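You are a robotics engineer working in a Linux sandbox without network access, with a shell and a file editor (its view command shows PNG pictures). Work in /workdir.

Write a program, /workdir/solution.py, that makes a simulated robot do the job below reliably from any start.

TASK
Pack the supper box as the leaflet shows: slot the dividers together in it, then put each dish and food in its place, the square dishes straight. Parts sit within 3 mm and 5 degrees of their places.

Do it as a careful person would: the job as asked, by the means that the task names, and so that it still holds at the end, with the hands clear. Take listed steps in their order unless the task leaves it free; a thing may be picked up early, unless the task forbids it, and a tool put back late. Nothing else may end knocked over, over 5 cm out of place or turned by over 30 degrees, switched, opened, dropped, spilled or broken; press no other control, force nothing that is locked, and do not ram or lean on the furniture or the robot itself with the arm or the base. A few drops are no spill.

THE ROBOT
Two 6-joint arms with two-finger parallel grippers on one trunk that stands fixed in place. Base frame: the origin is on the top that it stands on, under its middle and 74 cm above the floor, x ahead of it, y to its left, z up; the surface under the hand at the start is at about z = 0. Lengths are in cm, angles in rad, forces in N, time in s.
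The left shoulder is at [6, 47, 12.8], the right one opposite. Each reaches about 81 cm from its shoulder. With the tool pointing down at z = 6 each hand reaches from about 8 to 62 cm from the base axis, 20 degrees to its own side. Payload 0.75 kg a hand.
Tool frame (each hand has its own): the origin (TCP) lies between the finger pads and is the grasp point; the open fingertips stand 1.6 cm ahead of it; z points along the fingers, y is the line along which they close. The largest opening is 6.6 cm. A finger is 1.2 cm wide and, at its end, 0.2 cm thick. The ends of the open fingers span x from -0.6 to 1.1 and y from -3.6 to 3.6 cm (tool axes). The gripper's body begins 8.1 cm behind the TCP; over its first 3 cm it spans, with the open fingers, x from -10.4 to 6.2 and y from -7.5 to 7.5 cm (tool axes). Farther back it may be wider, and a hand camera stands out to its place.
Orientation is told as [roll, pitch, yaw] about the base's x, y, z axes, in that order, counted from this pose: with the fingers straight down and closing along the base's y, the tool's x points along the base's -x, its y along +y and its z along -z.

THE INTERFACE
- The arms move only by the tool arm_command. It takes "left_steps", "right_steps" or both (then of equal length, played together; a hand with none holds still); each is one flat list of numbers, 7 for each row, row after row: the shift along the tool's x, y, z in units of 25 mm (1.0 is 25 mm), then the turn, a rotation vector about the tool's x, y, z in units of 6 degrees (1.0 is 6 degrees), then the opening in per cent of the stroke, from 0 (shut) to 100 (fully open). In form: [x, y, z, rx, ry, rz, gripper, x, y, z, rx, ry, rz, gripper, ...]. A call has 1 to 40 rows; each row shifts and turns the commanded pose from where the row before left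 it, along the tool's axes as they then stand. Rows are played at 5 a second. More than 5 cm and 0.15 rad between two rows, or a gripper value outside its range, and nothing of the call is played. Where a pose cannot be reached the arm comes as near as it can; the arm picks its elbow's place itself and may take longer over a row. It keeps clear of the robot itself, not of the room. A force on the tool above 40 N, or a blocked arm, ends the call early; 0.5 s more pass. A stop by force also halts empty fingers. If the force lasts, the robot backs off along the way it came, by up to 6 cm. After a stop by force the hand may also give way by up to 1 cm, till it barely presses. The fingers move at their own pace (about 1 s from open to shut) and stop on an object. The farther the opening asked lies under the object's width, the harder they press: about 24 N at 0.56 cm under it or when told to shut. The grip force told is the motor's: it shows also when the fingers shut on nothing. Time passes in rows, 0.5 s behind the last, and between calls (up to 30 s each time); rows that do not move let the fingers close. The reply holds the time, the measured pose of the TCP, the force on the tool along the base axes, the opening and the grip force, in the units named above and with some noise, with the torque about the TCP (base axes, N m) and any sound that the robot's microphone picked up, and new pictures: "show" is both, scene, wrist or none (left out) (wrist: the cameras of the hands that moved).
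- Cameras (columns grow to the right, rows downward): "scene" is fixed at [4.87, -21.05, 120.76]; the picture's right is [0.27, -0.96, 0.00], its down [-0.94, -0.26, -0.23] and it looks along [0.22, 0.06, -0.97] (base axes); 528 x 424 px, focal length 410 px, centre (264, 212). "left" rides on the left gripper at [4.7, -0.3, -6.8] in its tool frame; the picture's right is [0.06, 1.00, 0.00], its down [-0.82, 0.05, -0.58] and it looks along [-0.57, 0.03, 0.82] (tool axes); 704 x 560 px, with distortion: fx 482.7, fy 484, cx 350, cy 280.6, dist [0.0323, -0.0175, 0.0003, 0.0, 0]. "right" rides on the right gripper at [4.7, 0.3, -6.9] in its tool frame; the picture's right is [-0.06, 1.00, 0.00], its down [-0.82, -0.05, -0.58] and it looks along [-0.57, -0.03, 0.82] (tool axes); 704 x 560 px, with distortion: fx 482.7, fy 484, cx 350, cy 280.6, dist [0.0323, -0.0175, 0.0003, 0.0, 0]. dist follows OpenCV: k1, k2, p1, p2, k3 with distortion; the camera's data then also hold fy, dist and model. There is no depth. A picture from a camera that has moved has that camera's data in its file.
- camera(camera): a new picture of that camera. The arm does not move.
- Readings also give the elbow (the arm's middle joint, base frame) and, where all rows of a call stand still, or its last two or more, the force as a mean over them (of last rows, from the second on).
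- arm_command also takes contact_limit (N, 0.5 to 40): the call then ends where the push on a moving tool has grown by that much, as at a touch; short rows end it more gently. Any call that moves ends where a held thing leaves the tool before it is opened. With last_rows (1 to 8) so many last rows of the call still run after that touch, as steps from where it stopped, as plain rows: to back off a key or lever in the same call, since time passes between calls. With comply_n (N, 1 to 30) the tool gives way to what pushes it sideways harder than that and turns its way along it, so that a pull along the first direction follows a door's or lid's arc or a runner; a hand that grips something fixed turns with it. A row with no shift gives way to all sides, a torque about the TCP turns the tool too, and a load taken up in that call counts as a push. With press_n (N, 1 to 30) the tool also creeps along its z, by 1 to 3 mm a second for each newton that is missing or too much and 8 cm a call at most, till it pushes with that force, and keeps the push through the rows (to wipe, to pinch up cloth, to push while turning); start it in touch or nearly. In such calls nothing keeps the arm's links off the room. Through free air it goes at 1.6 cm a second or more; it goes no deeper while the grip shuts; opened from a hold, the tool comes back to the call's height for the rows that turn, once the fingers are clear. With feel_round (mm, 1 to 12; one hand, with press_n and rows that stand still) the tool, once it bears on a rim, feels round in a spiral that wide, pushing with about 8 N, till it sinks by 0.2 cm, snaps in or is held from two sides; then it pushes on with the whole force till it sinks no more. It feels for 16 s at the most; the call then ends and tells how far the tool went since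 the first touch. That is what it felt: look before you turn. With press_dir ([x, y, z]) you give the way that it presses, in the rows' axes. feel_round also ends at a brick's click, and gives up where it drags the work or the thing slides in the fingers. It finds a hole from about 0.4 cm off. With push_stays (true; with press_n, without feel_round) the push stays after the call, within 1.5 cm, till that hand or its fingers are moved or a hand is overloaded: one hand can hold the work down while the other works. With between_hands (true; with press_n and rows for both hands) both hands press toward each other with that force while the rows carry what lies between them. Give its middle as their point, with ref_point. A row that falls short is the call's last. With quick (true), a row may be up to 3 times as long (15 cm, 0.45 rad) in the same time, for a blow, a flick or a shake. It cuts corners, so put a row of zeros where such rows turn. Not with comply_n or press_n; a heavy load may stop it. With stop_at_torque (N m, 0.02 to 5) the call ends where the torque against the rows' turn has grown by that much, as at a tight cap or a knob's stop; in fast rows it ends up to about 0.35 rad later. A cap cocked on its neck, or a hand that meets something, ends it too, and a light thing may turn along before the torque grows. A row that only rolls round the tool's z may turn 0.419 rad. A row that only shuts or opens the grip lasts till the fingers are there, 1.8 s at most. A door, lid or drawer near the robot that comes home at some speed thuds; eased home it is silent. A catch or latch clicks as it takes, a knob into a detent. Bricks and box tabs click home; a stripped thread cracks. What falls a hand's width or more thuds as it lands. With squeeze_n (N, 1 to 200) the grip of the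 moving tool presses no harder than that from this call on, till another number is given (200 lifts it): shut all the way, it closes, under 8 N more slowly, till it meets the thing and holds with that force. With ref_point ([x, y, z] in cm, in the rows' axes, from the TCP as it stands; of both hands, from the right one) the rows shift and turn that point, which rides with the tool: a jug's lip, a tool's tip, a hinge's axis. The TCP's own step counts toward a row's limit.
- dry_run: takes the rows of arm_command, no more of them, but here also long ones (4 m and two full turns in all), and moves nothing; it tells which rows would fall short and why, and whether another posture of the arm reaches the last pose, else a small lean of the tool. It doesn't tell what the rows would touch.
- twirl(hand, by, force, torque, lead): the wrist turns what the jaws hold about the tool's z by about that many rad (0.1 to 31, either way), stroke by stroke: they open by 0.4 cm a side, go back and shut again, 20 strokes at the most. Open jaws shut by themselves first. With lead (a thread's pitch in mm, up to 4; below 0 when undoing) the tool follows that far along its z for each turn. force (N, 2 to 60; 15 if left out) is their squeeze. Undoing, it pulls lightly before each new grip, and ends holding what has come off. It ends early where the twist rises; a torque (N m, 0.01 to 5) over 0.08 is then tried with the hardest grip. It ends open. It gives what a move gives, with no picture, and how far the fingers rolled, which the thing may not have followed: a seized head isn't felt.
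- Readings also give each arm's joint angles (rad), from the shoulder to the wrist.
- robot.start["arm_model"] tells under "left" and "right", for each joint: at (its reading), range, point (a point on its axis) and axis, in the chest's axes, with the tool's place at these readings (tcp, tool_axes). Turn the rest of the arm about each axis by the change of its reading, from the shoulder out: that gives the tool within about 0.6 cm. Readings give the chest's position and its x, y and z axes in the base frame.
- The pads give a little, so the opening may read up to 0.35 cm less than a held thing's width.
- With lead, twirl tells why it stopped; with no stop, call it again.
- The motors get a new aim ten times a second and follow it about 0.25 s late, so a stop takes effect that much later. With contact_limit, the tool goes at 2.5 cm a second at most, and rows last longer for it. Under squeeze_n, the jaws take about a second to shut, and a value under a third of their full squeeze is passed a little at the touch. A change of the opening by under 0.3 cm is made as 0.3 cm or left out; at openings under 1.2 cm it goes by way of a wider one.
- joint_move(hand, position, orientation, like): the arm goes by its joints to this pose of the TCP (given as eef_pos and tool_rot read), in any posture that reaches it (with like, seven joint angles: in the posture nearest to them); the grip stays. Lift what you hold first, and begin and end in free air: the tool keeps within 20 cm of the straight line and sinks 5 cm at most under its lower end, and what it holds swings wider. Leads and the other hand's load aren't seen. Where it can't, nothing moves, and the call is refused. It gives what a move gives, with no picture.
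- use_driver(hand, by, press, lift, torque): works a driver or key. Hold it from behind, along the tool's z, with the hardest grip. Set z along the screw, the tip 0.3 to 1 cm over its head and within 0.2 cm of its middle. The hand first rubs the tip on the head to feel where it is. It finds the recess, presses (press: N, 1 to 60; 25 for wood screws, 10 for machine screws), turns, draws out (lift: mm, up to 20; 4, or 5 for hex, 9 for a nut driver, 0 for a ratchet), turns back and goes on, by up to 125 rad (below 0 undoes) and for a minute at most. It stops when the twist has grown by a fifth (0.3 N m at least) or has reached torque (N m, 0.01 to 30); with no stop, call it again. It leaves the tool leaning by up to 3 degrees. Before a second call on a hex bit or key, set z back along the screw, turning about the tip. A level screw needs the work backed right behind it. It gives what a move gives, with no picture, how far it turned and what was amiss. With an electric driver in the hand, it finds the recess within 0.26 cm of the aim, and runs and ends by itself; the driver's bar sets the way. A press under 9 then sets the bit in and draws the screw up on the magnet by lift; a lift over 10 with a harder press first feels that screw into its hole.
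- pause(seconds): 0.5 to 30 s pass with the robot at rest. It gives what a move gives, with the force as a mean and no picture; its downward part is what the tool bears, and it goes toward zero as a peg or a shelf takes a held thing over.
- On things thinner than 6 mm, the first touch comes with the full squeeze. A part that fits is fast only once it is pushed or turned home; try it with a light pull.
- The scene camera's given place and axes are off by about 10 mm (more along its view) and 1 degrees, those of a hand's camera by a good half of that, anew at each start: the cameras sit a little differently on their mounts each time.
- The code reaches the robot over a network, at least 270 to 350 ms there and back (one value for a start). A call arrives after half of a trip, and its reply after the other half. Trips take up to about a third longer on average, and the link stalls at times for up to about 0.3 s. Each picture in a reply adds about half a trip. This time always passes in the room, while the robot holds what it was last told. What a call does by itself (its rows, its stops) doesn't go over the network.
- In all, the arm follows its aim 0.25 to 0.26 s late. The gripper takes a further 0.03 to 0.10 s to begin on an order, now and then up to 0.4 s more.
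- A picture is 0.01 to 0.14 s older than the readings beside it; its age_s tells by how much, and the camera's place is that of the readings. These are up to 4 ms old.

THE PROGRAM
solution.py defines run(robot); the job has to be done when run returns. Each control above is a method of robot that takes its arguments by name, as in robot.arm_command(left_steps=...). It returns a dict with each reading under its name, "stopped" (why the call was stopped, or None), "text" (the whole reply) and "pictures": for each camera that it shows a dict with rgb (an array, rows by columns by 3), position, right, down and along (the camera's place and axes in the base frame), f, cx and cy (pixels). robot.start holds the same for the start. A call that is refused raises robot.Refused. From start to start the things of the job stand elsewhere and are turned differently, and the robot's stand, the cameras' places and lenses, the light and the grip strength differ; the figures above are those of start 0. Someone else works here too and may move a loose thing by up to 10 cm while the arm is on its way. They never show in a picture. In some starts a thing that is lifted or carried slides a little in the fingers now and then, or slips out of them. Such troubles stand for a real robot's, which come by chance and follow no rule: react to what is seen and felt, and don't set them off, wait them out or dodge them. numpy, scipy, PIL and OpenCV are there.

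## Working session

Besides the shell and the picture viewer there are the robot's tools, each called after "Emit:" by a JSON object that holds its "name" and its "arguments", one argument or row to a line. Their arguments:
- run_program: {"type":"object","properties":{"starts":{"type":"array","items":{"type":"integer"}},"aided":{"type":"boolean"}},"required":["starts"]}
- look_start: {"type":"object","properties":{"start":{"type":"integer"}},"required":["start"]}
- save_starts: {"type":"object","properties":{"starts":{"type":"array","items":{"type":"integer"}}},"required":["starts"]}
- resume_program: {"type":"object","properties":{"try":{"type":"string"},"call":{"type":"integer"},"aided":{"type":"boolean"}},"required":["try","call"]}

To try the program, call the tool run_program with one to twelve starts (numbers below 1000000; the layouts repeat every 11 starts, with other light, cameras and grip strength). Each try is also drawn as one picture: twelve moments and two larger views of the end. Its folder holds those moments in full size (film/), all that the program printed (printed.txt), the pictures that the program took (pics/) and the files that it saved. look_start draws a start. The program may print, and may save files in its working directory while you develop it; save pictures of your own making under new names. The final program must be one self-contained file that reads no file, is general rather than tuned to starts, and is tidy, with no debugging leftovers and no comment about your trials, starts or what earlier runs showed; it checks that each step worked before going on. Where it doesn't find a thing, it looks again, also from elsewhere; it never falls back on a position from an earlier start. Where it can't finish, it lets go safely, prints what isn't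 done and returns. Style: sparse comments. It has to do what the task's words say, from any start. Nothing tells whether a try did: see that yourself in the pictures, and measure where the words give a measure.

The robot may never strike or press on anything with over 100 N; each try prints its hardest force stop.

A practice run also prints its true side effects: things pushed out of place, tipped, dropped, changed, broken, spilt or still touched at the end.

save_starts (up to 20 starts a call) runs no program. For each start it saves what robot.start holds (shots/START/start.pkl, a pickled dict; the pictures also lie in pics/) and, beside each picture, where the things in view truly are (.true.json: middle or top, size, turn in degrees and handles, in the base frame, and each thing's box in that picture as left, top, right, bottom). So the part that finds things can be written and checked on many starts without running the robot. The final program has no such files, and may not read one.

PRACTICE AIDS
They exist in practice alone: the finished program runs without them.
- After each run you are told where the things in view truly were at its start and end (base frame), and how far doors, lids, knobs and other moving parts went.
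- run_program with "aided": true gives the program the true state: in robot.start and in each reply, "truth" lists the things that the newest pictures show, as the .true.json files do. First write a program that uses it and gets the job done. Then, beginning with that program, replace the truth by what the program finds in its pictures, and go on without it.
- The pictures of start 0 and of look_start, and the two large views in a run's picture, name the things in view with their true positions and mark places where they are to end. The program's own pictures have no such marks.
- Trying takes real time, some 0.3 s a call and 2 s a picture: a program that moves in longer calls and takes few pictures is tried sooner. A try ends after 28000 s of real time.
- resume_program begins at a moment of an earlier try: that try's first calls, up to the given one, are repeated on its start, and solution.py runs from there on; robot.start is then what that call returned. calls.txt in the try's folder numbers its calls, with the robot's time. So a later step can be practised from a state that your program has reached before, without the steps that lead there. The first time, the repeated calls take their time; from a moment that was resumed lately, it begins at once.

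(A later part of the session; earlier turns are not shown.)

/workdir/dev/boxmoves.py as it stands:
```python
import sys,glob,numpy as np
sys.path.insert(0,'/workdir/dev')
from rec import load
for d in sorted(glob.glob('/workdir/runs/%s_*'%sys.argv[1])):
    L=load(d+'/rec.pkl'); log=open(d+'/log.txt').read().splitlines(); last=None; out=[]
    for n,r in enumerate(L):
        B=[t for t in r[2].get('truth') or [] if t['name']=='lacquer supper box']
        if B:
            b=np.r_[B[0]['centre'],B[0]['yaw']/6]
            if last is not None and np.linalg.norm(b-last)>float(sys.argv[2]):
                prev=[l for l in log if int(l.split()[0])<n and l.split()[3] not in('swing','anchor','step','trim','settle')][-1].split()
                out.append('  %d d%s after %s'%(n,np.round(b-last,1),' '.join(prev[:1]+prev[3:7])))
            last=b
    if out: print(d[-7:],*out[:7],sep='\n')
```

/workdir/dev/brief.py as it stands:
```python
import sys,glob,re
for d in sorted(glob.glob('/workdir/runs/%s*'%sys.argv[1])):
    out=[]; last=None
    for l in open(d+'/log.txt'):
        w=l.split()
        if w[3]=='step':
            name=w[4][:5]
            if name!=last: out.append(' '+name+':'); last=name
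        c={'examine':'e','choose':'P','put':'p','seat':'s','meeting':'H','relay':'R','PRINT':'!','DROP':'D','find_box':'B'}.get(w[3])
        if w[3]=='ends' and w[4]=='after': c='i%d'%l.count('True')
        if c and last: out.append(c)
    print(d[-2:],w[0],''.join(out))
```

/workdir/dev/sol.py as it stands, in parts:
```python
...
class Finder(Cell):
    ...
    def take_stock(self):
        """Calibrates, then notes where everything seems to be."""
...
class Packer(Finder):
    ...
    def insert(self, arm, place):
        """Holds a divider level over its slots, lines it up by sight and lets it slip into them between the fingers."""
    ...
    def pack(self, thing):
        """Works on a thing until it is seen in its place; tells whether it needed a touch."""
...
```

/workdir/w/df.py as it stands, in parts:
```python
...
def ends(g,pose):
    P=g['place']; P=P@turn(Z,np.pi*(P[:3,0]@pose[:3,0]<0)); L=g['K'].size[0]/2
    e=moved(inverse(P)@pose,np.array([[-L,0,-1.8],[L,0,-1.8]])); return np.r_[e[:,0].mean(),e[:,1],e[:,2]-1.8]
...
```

View /workdir/w/leaf4.jpg

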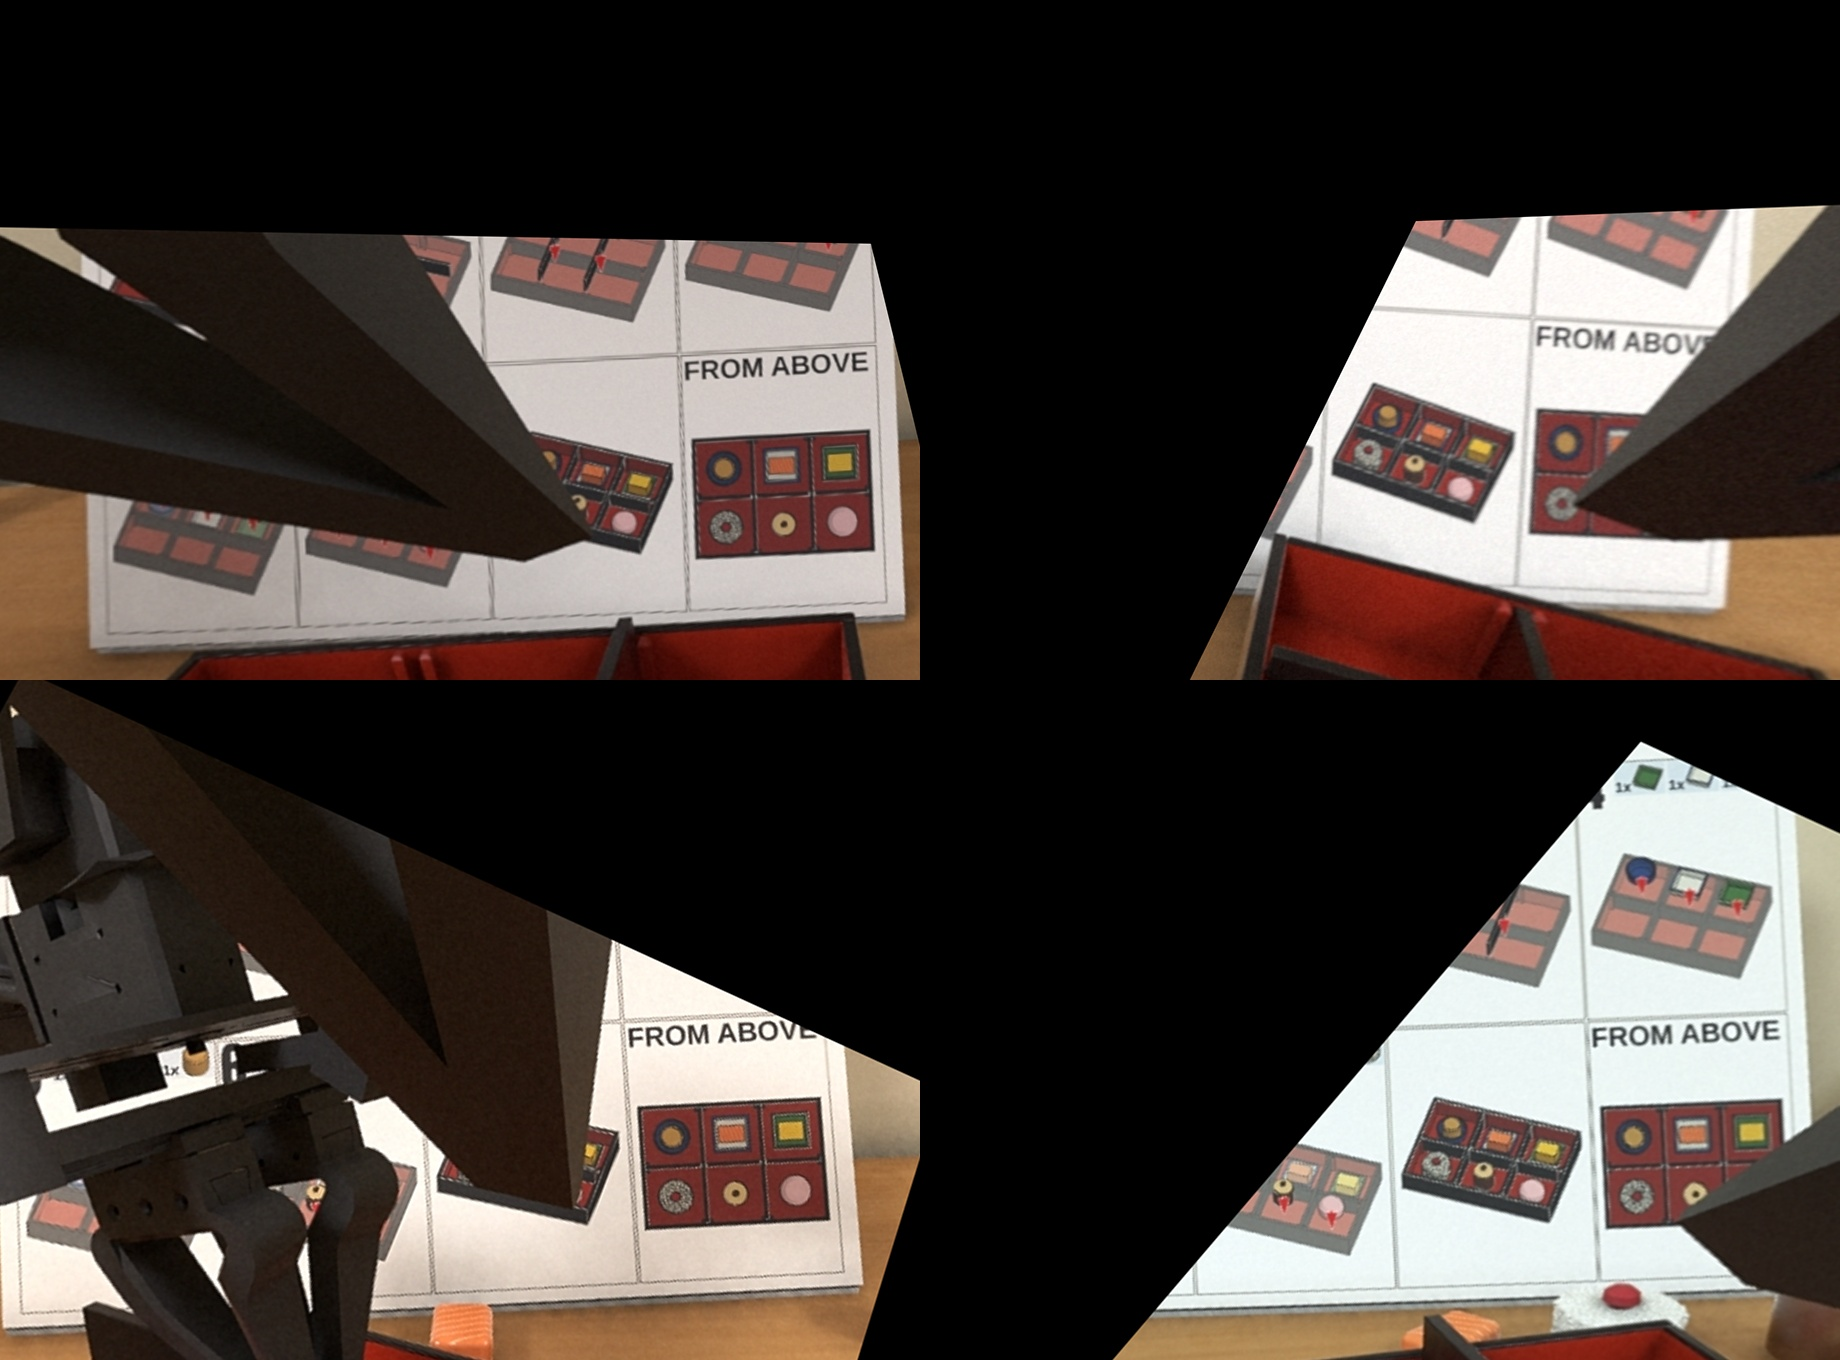

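```bash
cd /workdir; head -c 700 runs/058_start109/calls.txt; echo; cat runs/058_start109/printed.txt; for s in 107 108 109 110 111 112 113 114 115 116 117; do echo $s $(grep -ciE 'stop|left the|slip|thud' runs/058_start$s/calls.txt); done; awk '{ $1="";$2=""; print }' runs/058_start109/calls.txt | cut -c1-80 | sed 's/[-0-9.]\+/N/g' | sort | uniq -c | sort -rn | head
python3 - <<'E'
import cv2,numpy as np,glob
o=[]
for s in range(107,118):
    f=sorted(glob.glob('/workdir/runs/058_start%d/film/11_*'%s))[0]; im=cv2.imread(f); h,w=im.shape[:2]
    im=cv2.resize(im[int(h*.05):int(h*.75),int(w*.15):int(w*.85)],(480,384),interpolation=cv2.INTER_CUBIC); cv2.putText(im,str(s),(4,20),0,.7,(0,255,255),2); o.append(im)
o.append(0*o[0]); cv2.imwrite('/workdir/w/ends.jpg',np.vstack([np.hstack(o[k:k+4]) for k in (0,4,8)]),[1,92]); print(h,w)
E
```

```text
1 2.4 s arm_command
2 6.1 s arm_command
3 7.2 s arm_command
4 10.9 s arm_command
5 12.0 s arm_command
6 16.9 s arm_command
7 18.0 s arm_command
8 22.9 s arm_command
9 26.9 s arm_command
10 28.0 s arm_command
11 33.1 s arm_command
12 34.2 s arm_command
13 38.8 s arm_command
14 39.9 s arm_command
15 44.6 s arm_command
16 45.7 s arm_command
17 48.4 s arm_command
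18 49.5 s arm_command
19 52.2 s arm_command
20 53.2 s arm_command
21 56.2 s arm_command
22 57.2 s arm_command
23 62.6 s arm_command
24 63.6 s arm_command
25 68.6 s arm_command
26 69.6 s arm_command
27 77.8 s arm_command
28 78.9 s arm_command
29 83.8 s arm_command
30 84.9 s arm_command
31 87.5 s arm_command
32 88.6 s arm_command
33 93.4 
Packing the long divider: the long divider cannot be seen in the hand.
Packing the long divider: the box was not where it had been.
Packing the long divider: the box was not where it had been.
The supper box is packed.
107 0
108 0
109 0
110 0
111 0
112 0
113 0
114 0
115 0
116 0
117 0
   1293   s arm_command
400 640
```

View /workdir/runs/058_start109/film.png

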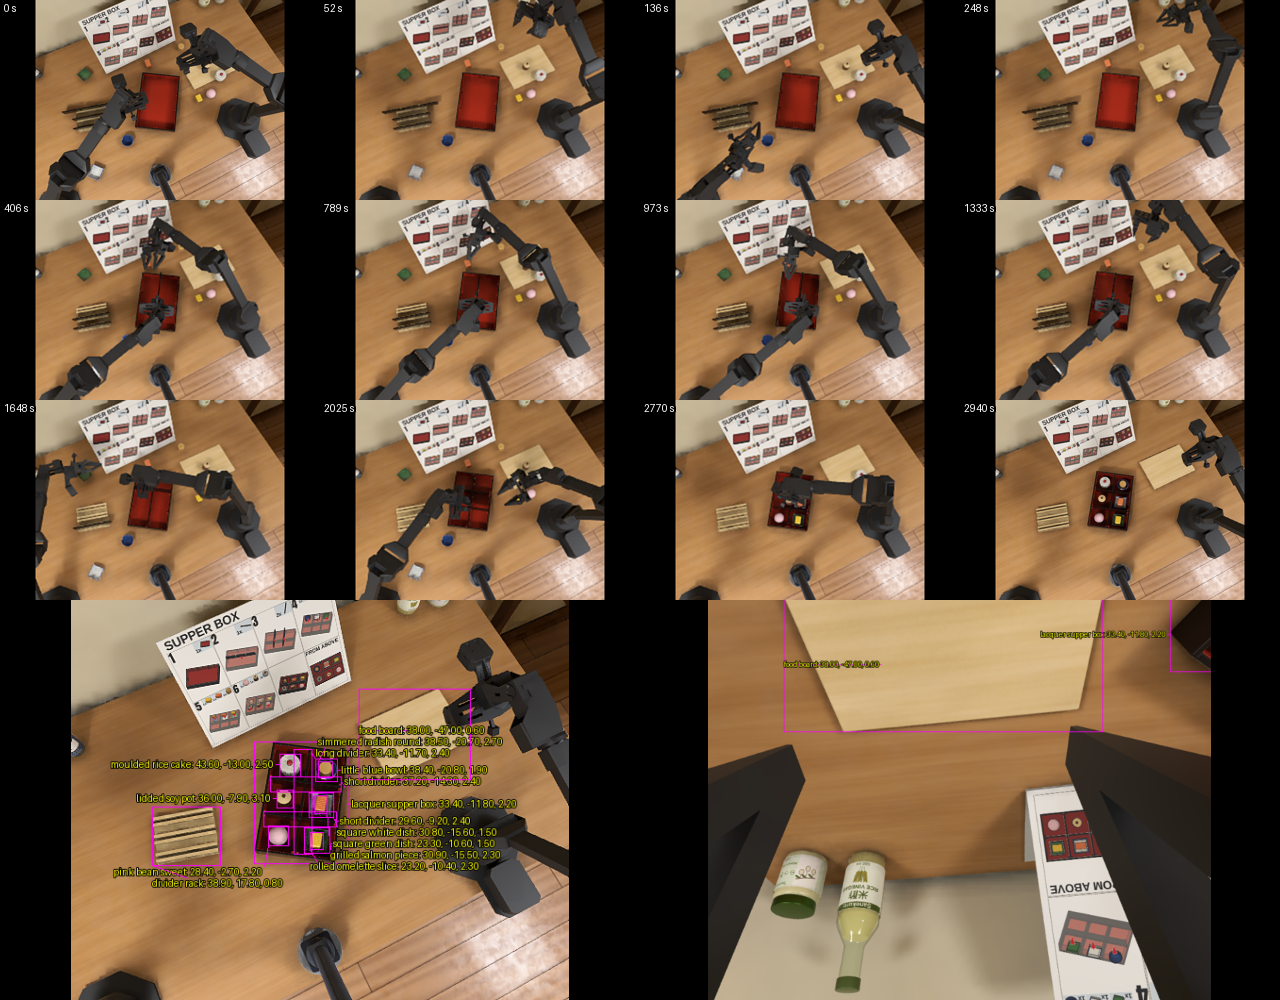

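```bash
cd /workdir; python3 - <<'E'
import glob,os
T={int(l.split()[0]):float(l.split()[1]) for l in open('runs/058_start109/calls.txt')}
F=sorted(glob.glob('runs/058_start109/pics/*.png'),key=lambda f:int(os.path.basename(f).split('_')[0]))
print(' '.join('%s@%d'%(os.path.basename(f)[:-4].replace('_left','L').replace('_right','R'),T.get(int(os.path.basename(f).split('_')[0]),0)) for f in F if 300<T.get(int(os.path.basename(f).split('_')[0]),0)<1600))
E
for d in runs/05[0-6]_start{10,21,32,43,54,65,76,87,98,109}; do [ -f $d/log.txt ] && echo $d $(grep -c 'ends before' $d/log.txt) $(grep -c PRINT $d/log.txt) $(tail -1 $d/log.txt | cut -c1-30); done; cat dev/v.sh dev/report.sh
```

```text
099R@302 102R@309 104R@313 106R@316 109R@322 111R@327 113R@340 116R@345 118R@353 120R@363 123R@371 126L@375 129L@385 131L@390 137L@412 151R@438 154R@451 156R@455 165R@471 167R@478 169R@486 172R@499 174R@510 176R@515 187R@538 189R@544 193R@558 195R@563 197R@573 199R@578 207R@588 209R@593 212R@604 215R@616 217R@627 219R@632 230R@648 232R@653 234R@658 236R@663 239R@669 241R@674 252R@697 255R@702 258R@710 260R@715 262R@718 275R@756 277R@760 279R@766 281R@771 283R@776 286R@785 294R@803 310R@823 312R@826 314R@828 316R@831 319R@835 326R@858 328R@862 330R@868 371R@923 373R@926 375R@928 377R@931 379R@933 381R@936 445R@1031 447R@1033 449R@1036 452R@1040 515R@1139 517R@1141 519R@1144 522R@1148 525R@1151 527R@1154 590R@1263 592R@1265 594R@1268 596R@1271 599R@1274 601R@1277 664R@1438 666R@1441 668R@1444 670R@1447 672R@1450 680R@1465 682R@1470 685R@1481 688R@1490 690R@1496 692R@1505 694R@1512 696R@1519 698R@1532 711R@1566 714R@1576 716R@1581 720R@1590
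runs/050_start76 3 3 953 t2438 r2320 PRINT The supp
runs/051_start76 0 1 29 t77 r50 CRASH Traceback (mo
runs/052_start76 3 4 434 t1075 r895 miss short divi
runs/054_start87 3 1 845 t2039 r1543 PRINT The supp
runs/055_start98 3 2 715 t1816 r1406 PRINT The supp
awk -v a=$2 -v b=$3 '$1>=a && $1<=b' /workdir/runs/$1*/log.txt | grep -vE " (${4:-swing|trim|settle|step}) " | awk '{$2="";$3="";print}' | cut -c1-${5:-160}; echo
cd /workdir; date; python3 dev/score.py $1; python3 dev/brief.py $1 | sed 's/ green:e white:e blue:e omele:e salmo:e radis:e bean:e soy:e rice:e!/ OK/; s/ [a-z]*:Ppe\b//g'; grep -H "PRINT\|CRASH" runs/$1_*/log.txt | grep -v "is packed" | awk '{$2="";$3="";$4="";print}' | cut -c15-150; python3 dev/boxmoves.py $1 0.7
```

```bash
cd /workdir; python3 - <<'E'
import cv2,numpy as np,glob
def m(ks,out):
    o=[]
    for k in ks:
        f=glob.glob('runs/058_start109/pics/%03d_*.png'%k)[0]; im=cv2.resize(cv2.imread(f)[:440],(528,330)); im=np.uint8(255*(im/255)**.7); cv2.putText(im,f.split('/')[-1],(4,20),0,.7,(0,255,255),2); o.append(im)
    cv2.imwrite(out,np.vstack([np.hstack(o[k:k+3]) for k in range(0,len(o),3)]),[1,88])
m([151,154,156,187,189,193,230,232,234,275,277,279,326,328,330],'w/a.jpg')
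m([371,373,375,445,447,449,590,592,594,664,666,668,680,682,685],'w/a1.jpg')
E
```

```text
(no output)
```

View /workdir/w/a.jpg

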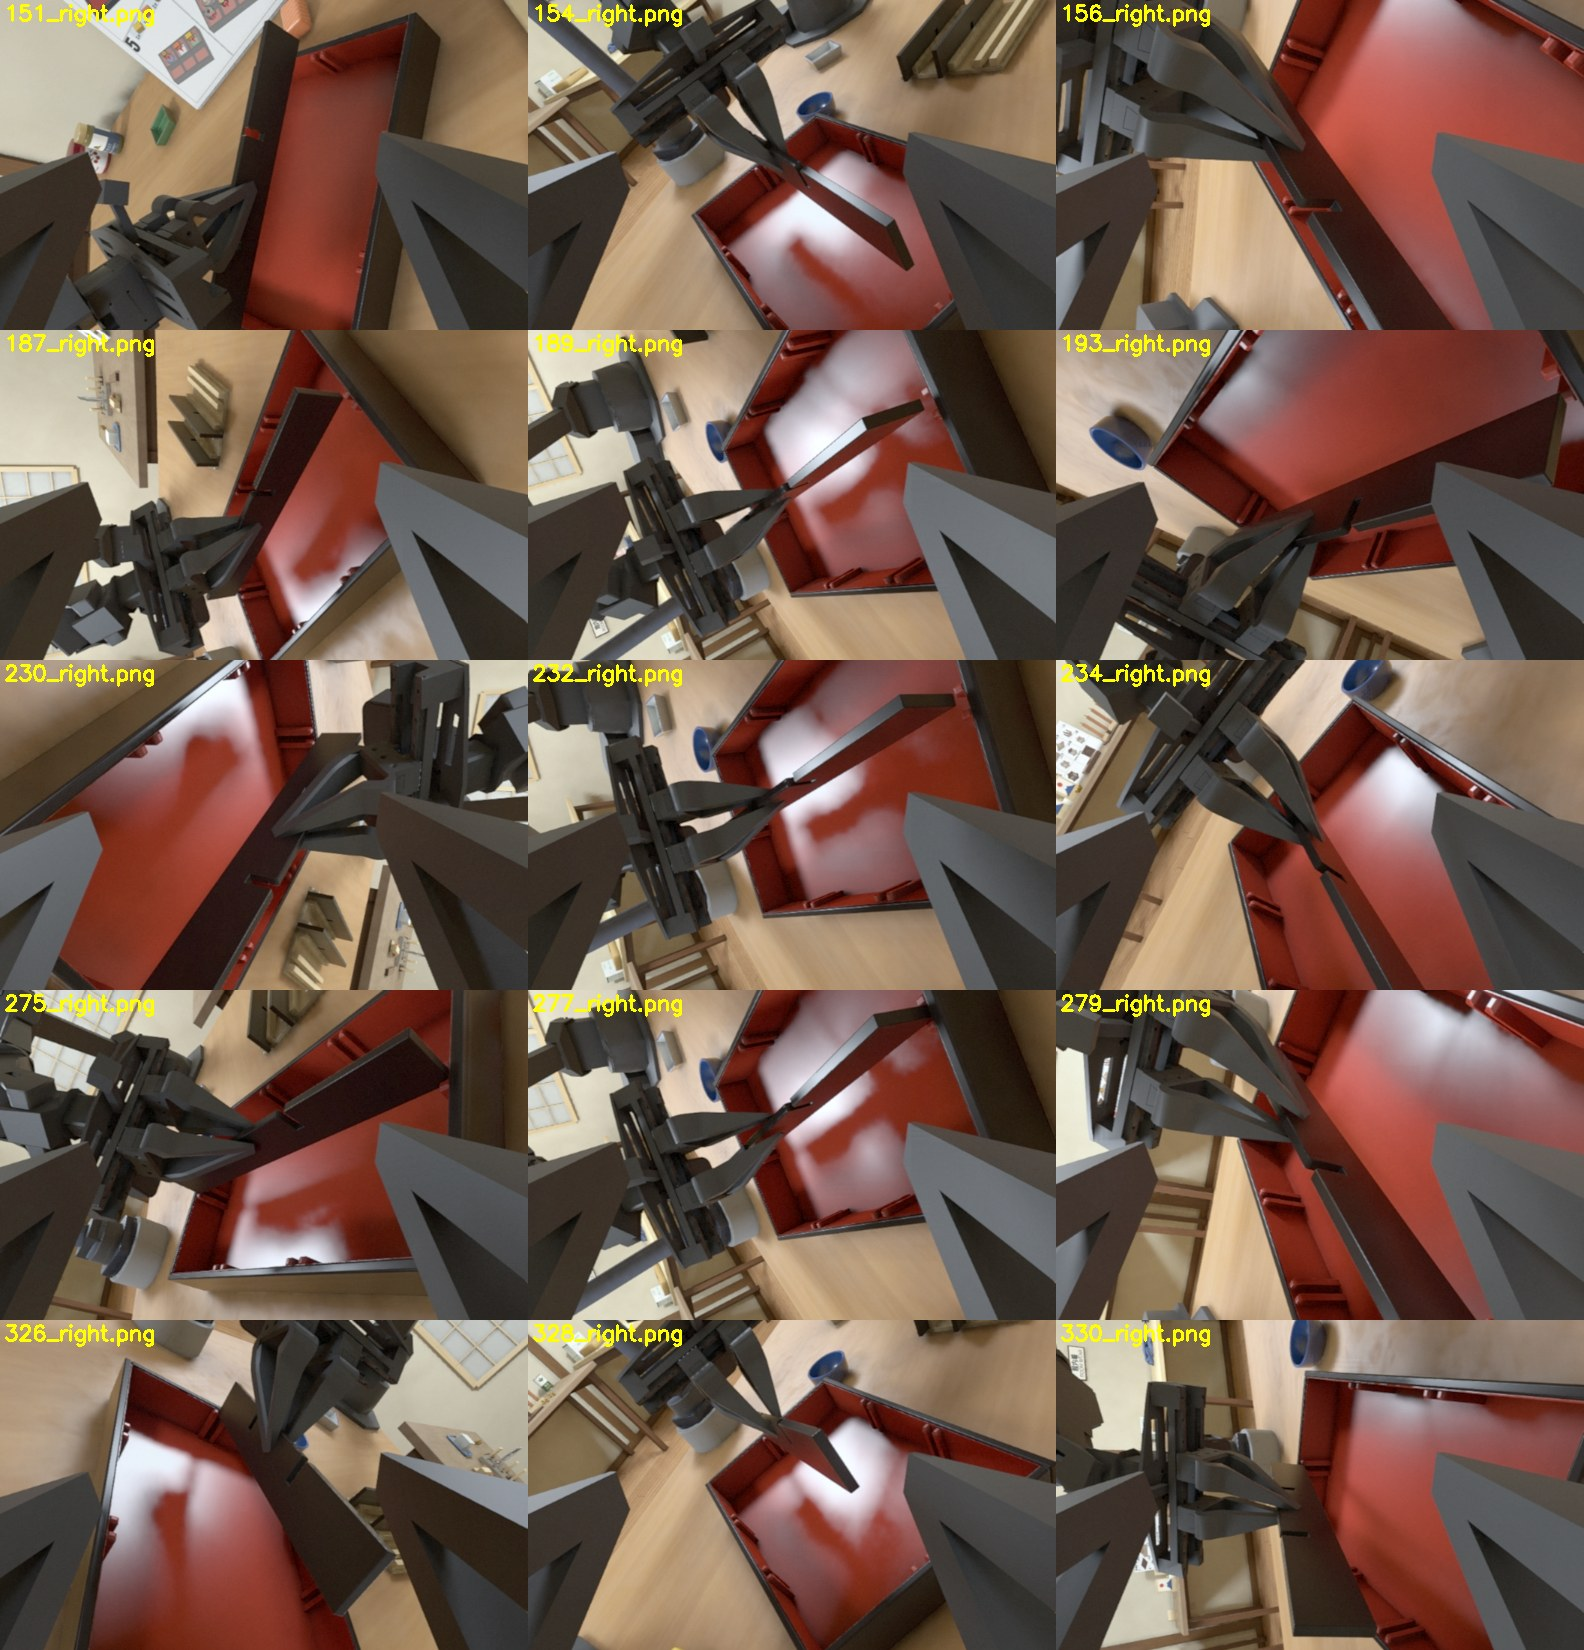

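View /workdir/w/a1.jpg

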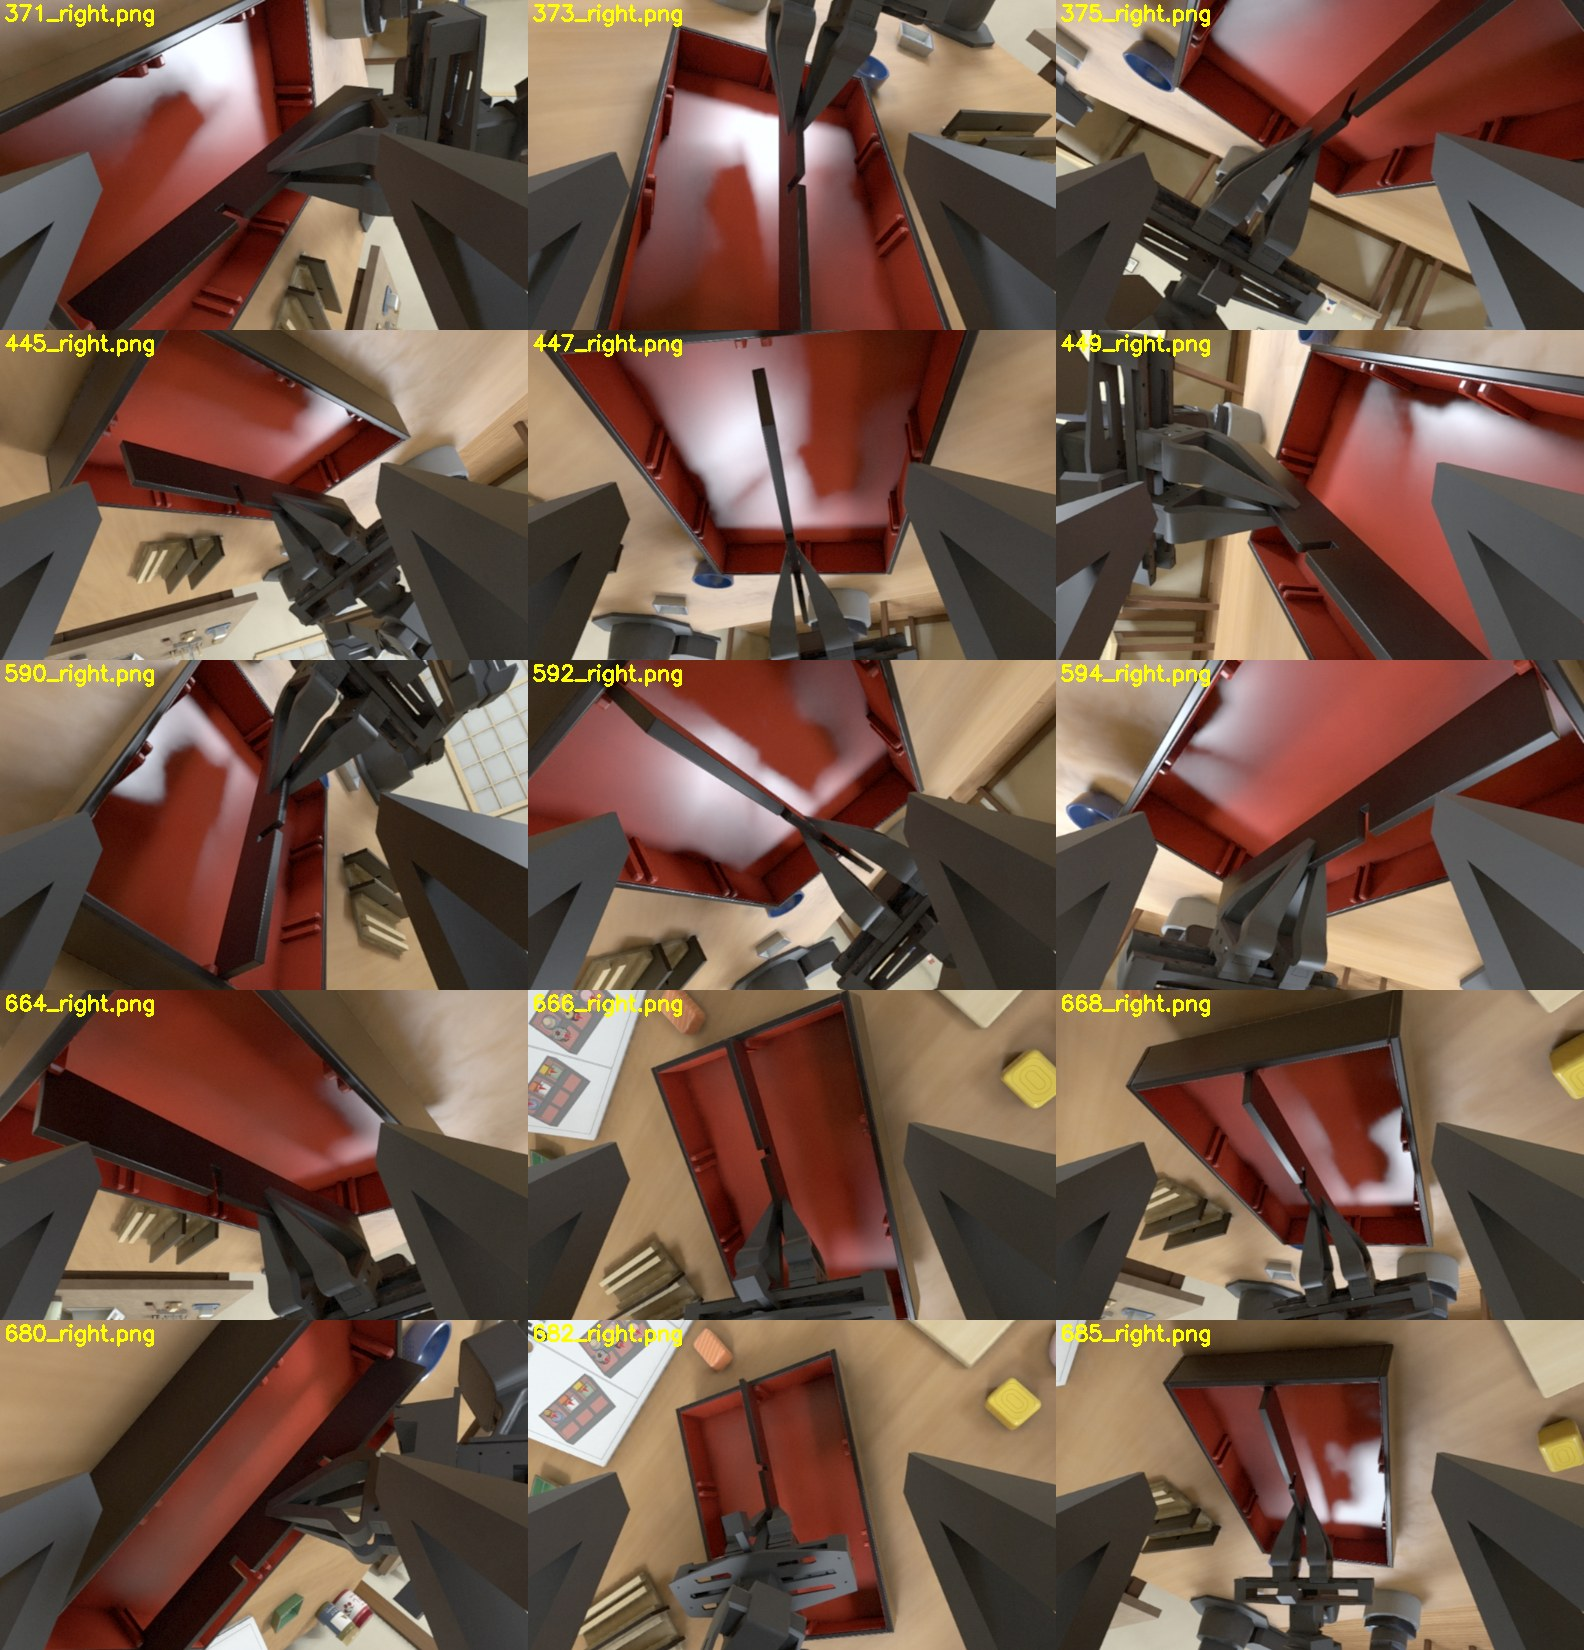

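```bash
cd /workdir; cat > solution.py <<'E'
import sys; sys.path.insert(0,'/workdir/dev'); import harness
def body(p):
    p.take_stock()
    for t in p.things[:3]: p.pack(t)
def run(robot): harness.go(robot,troubles=14,body=body)
E
```

```text
(no output)
```

Emit:
{"name": "run_program", "arguments": {
  "starts": [109,117],
  "aided": true
}}

```text
start 109: the program ran to its end; ended at 1120 s after 435 calls; force stops 0; side effects: none; picture: runs/059_start109/film.png
truly, at the start (base frame, cm): lacquer supper box middle [31.5, -14.6, 2.2], turned -32.0 degrees; long divider middle [43.3, 16.6, 2.4], turned -105.0 degrees; short divider middle [34.6, 18.9, 2.4], turned -105.0 degrees; short divider middle [38.9, 17.7, 2.4], turned -105.0 degrees; little blue bowl middle [20.8, 6.9, 1.3], turned 92.0 degrees; square white dish middle [14.1, 25.8, 0.9], turned 133.0 degrees; square green dish middle [61.6, 13.2, 0.9], turned 110.0 degrees; simmered radish round middle [53.8, -39.3, 1.6], turned 3.0 degrees; grilled salmon piece middle [53.1, -19.1, 1.2], turned 175.0 degrees; rolled omelette slice middle [24.3, -34.1, 1.2], turned 177.0 degrees; moulded rice cake middle [29.8, -49.8, 3.1], turned -72.0 degrees; lidded soy pot middle [37.6, -45.6, 3.7], turned -126.0 degrees; pink bean sweet middle [23.8, -41.0, 1.6], turned -24.0 degrees; divider rack middle [38.9, 17.7, 0.8], turned -105.0 degrees; food board middle [38.0, -47.0, 0.6], turned -90.0 degrees; leaflet middle [67.9, -17.7, 13.3], turned -87.0 degrees
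truly, at the end (base frame, cm): lacquer supper box middle [31.5, -14.5, 2.2], turned -32.0 degrees; long divider middle [31.5, -14.5, 2.4], turned -32.0 degrees; short divider middle [27.6, -12.1, 2.4], turned -122.0 degrees; short divider middle [35.3, -17.0, 2.4], turned 58.0 degrees; little blue bowl middle [20.8, 6.9, 1.3], turned 92.0 degrees; square white dish middle [14.1, 25.8, 0.9], turned 133.0 degrees; square green dish middle [61.6, 13.2, 0.9], turned 110.0 degrees; simmered radish round middle [53.8, -39.3, 1.6], turned 3.0 degrees; grilled salmon piece middle [53.1, -19.1, 1.2], turned 175.0 degrees; moulded rice cake middle [29.8, -49.8, 3.1], turned -72.0 degrees; lidded soy pot middle [37.6, -45.6, 3.7], turned -126.0 degrees; pink bean sweet middle [23.8, -41.0, 1.6], turned -24.0 degrees; food board middle [38.0, -47.0, 0.6], turned -90.0 degrees; divider rack middle [39.2, 17.7, 0.8], turned -104.0 degrees

start 117: the program ran to its end; ended at 1077 s after 418 calls; force stops 0; side effects: none; picture: runs/059_start117/film.png
truly, at the start (base frame, cm): lacquer supper box middle [27.9, -10.2, 2.2], turned 74.0 degrees; long divider middle [50.3, 25.3, 2.4], turned -87.0 degrees; short divider middle [41.3, 24.8, 2.4], turned -87.0 degrees; short divider middle [45.8, 25.0, 2.4], turned -87.0 degrees; little blue bowl middle [50.1, -12.8, 1.3], turned -24.0 degrees; square white dish middle [67.9, 17.5, 0.9], turned 19.0 degrees; square green dish middle [14.1, 22.5, 0.9], turned 81.0 degrees; simmered radish round middle [26.1, -32.9, 1.6], turned -70.0 degrees; grilled salmon piece middle [54.5, -28.5, 1.2], turned 172.0 degrees; rolled omelette slice middle [33.8, -52.1, 2.4], turned 4.0 degrees; moulded rice cake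 middle [25.0, -51.9, 1.9], turned 127.0 degrees; lidded soy pot middle [51.4, -45.7, 2.5], turned -42.0 degrees; pink bean sweet middle [49.1, -36.5, 1.6], turned 12.0 degrees; food board middle [37.4, -41.0, 0.6], turned -90.0 degrees; divider rack middle [45.8, 25.0, 0.8], turned -87.0 degrees; leaflet middle [68.1, -11.1, 13.3], turned -89.0 degrees
truly, at the end (base frame, cm): lacquer supper box middle [27.8, -10.0, 2.2], turned 74.0 degrees; long divider middle [27.8, -10.0, 2.4], turned -106.0 degrees; short divider middle [29.0, -5.7, 2.5], turned 164.0 degrees; short divider middle [26.6, -14.4, 2.4], turned -16.0 degrees; little blue bowl middle [50.1, -12.8, 1.3], turned -24.0 degrees; square white dish middle [67.9, 17.5, 0.9], turned 19.0 degrees; square green dish middle [14.1, 22.5, 0.9], turned 81.0 degrees; simmered radish round middle [26.1, -32.9, 1.6], turned -70.0 degrees; grilled salmon piece middle [54.5, -28.5, 1.2], turned 172.0 degrees; rolled omelette slice middle [33.8, -52.1, 2.4], turned 4.0 degrees; moulded rice cake middle [25.0, -51.9, 1.9], turned 127.0 degrees; lidded soy pot middle [51.4, -45.7, 2.5], turned -42.0 degrees; pink bean sweet middle [49.1, -36.5, 1.6], turned 12.0 degrees; divider rack middle [46.0, 25.0, 0.8], turned -87.0 degrees
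```

```bash
cd /workdir; cp w/solution_058.py solution.py; sh dev/v.sh 059_start109 95 260 'swing|settle|step|anchor' 230
```

```text
96   examine soy pot 0.68 <37.95 -45.75 3.69 y7.1 t0.3> TRUE d[-0.28 0.01 0.01] y0.0 t0
100   examine rice cake 0.85 <30.12 -49.96 3.19 y-2.9 t0.4> TRUE d[-0.28 0.04 -0.09] y0.0 t0
107   examine long divider 0.96 <43.66 16.39 2.45 y-105.1 t0.4> TRUE d[-0.05 0.23 -0.05] y-0.4 t0
107   miss long divider [-6.74 32.6 0.05] [ 0.37 -0.28 -72.64] 0
107   choose long divider 2.49 8.20 left 40.01 [ 0.45 -0. 0.16] 0.60
112   take long divider 0.74 1.00 <43.70 16.38 2.50 y-105.1 t0.4> [ 0. 0.05 0.04 -0. 0. 0. ] TRUE d[-0.05 0.19 -0.1 ] y-0.4 t0
116   gripped 0.51 0.60 [-0.09 -0. 0.04 0.01 -0. -0. ]
117   deliver long divider left 0.75 1.95
128   watch long divider 0.91 2 3 <30.89 -15.09 9.30 y-33.4 t0.7> [[-0.05 0.07 -0.06] [-0.05 -0.13 -0.02]] TRUE d[-0.01 0.09 0.1 ] y-0.1 t1
130   trim 0 [[-0.11 0.05 -0.05] [-0.11 -0.03 -0.14] [-0.09 0.01 -0.1 ]]
131   trim 1 [[-0.08 0.02 0.07] [-0.08 -0.09 -0.02] [-0.07 -0.02 0.02]]
132   trim 2 [[-0.06 0.03 0.11] [-0.06 -0.08 0.02] [-0.05 -0.02 0.06]]
133   trim 3 [[-0.05 -0.06 0.12] [-0.05 0.03 0.03] [-0.04 0.01 0.07]]
141   watch long divider 0.89 2 4 <31.96 -14.78 6.94 y-32.4 t0.9> [[ 0.02 0.04 0.03] [ 0.02 -0.01 -0.08]] TRUE d[0.01 0.05 0.06] y-0.0 t1
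141   trim 0 [[ 0.08 -0.02 0.36] [ 0.08 -0.01 0.27] [ 0.09 0.04 0.31]]
142   trim 1 [[ 0.08 -0.03 0.36] [ 0.08 0.03 0.27] [ 0.1 0.06 0.31]]
143   trim 2 [[0.13 0.03 0.27] [0.13 0.11 0.22] [0.14 0.12 0.25]]
144   trim 3 [[0.07 0.05 0.18] [0.07 0.17 0.13] [0.08 0.15 0.15]]
145   trim 4 [[-0.02 0.15 0.16] [-0.02 0.06 -0.02] [ 0. 0.14 0.07]]
146   trim 5 [[-0.01 0.11 0.19] [-0.02 0.09 0.01] [ 0.01 0.14 0.1 ]]
147   trim 6 [[-0.03 -0. 0.24] [-0.03 0.09 0.06] [-0.01 0.09 0.15]]
148   trim 7 [[ 0.01 -0.07 0.22] [ 0.01 -0.12 0.13] [ 0.02 -0.03 0.18]]
149   trim 8 [[-0.02 -0.1 0.16] [-0.02 -0.16 0.07] [-0. -0.07 0.12]]
150   trim 9 [[-0.06 -0.01 0.02] [-0.06 -0.13 -0.15] [-0.04 -0.01 -0.07]]
151   trim 10 [[-0.06 -0.08 0.02] [-0.06 -0.04 -0.14] [-0.04 0.01 -0.06]]
152   trim 11 [[-0.1 -0.05 -0. ] [-0.1 0.06 -0.17] [-0.07 0.07 -0.09]]
153   trim 12 [[-0.06 -0.02 0.11] [-0.06 0.06 -0.06] [-0.03 0.08 0.02]]
154   trim 13 [[-0.03 -0.08 0.21] [-0.03 0.01 0.09] [-0.01 0.02 0.15]]
155   trim 14 [[ 0.01 0.02 0.09] [ 0.01 -0.09 0.02] [ 0.02 0.02 0.06]]
156   trim 15 [[ 0.02 0.02 0.1 ] [ 0.02 -0.08 0.03] [ 0.03 0.02 0.07]]
157   trim 16 [[ 0.03 0.03 0.12] [ 0.03 -0.09 0.03] [ 0.04 0.03 0.08]]
158   trim 17 [[ 0.02 0.04 0.12] [ 0.02 -0.08 0.03] [ 0.04 0.04 0.08]]
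159   trim 18 [[ 0.05 -0.03 0.12] [ 0.05 0.01 0.07] [ 0.06 0.06 0.1 ]]
159   ends before [[-13.35 -0.03 0.77] [ 13.45 0.01 0.72]]
171   watch long divider 0.86 2 5 <31.92 -14.72 5.60 y-32.3 t1.0> [[-0.09 -0.01 -0.32] [-0.09 -0.03 -0.25]] TRUE d[-0.02 0.03 -0. ] y-0.2 t1
171   ends after [[ 13.41 0. -0.43] [-13.39 -0.07 -0.28]] [ True True]
176   press 6 [-0.02 0.02 -0.18] 0.80 -1.70 6.90
177   press 10 [-0.01 0.05 -0.18] -0.60 0.10 5.30
178   press 10 [-0.04 0.05 -0.38] 1.10 -2.70 10.80
179   press 14 [-0.05 0.03 -0.42] -0.30 -0.60 10.30
180   press 14 [-0.06 0.08 -1.21] 1.20 -2.40 9.20
181   press 14 [ 0. 0.04 -1.71] 3.10 -7.30 10.20
182   press 14 [ 0.01 0. -1.92] 1.60 -8.10 11.70
183   press 14 [ 0.03 0.01 -2.12] 2.10 -7.20 11.30
184   press 14 [ 0.03 0.03 -2.27] 1.40 -5.30 12.70
185   press 18 [ 0.03 -0. -2.33] 1.30 -4.30 12.80
186   press 18 [ 0. 0.04 -2.51] 0.90 -3.50 16.10
187   press 18 [-0.01 0.03 -2.78] 1.20 -6.10 15.90
188   press 18 [-0.06 0.07 -3.06] 1.60 -5.20 15.70
189   press 18 [-0.11 0.09 -3.27] 0.80 -3.00 18.50
190   press 22 [-0.11 0.09 -3.31] 0.70 -3.80 19.40
191   press 26 [-0.1 0.04 -3.33] -0.70 -1.60 27.70
202   examine long divider 1.06 <31.83 -14.73 2.38 y-32.3 t0.5> TRUE d[ 0.02 -0.06 0.02] y-0.1 t0
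202   miss long divider [-0.1 0.01 -0.02] [-0.45 -0. 0.11] 0
209   examine short divider 0.98 <39.43 17.52 2.45 y-104.7 t0.5> TRUE d[ 0.06 0.26 -0.05] y-0.8 t0
209   miss short divider [-31.26 -15.57 0.05] [ 0.49 0.13 17.81] 0
209   choose short divider 5.49 10.76 left 39.95 [-5.55 0. 0.16] 0.60
214   take short divider 1.00 1.00 <39.39 17.56 2.44 y-104.6 t0.5> [-0.04 -0.05 -0.01 -0.02 -0. 0. ] TRUE d[ 0.09 0.31 -0.04] y-0.9 t0
218   gripped 0.51 0.60 [-0.06 -0.02 0.08 -0.01 0. -0. ]
219   deliver short divider left inf -1.00
219   meeting 1.00 2.72 [27.95 -6.84 14. ] 14.30
227   watch short divider 0.93 0 <27.31 -7.17 13.89 y-35.4 t13.5> [-0.05 -0.04 -0.24] [-0.28 0.26 -0.53] TRUE d[0.04 0. 0.31] y-0.1 t13
232   take short divider 0.98 1.00 <27.28 -7.19 13.87 y-35.5 t12.0> [-0.01 -0.03 -0.02 -0.05 0.01 -0. ] TRUE d[0.05 0.03 0.53] y-0.0 t13
236   gripped 0.54 0.60 [-0.01 -0.08 0.32 0. 0. -0. ]
239   deliver short divider right 1.55 0.20
249   watch short divider 0.93 2 3 <35.75 -17.90 9.90 y57.8 t1.1> [[-0.29 -0.1 0.31] [-0.29 -0.08 0.64]] TRUE d[0.02 0.02 0. ] y-0.3 t1
251   trim 0 [[-0.1 0.07 -0.04] [-0.1 0.01 -0.18] [-0.07 0.04 -0.11]]
252   trim 1 [[-0.07 0.07 -0.02] [-0.07 0.01 -0.16] [-0.05 0.04 -0.09]]
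```

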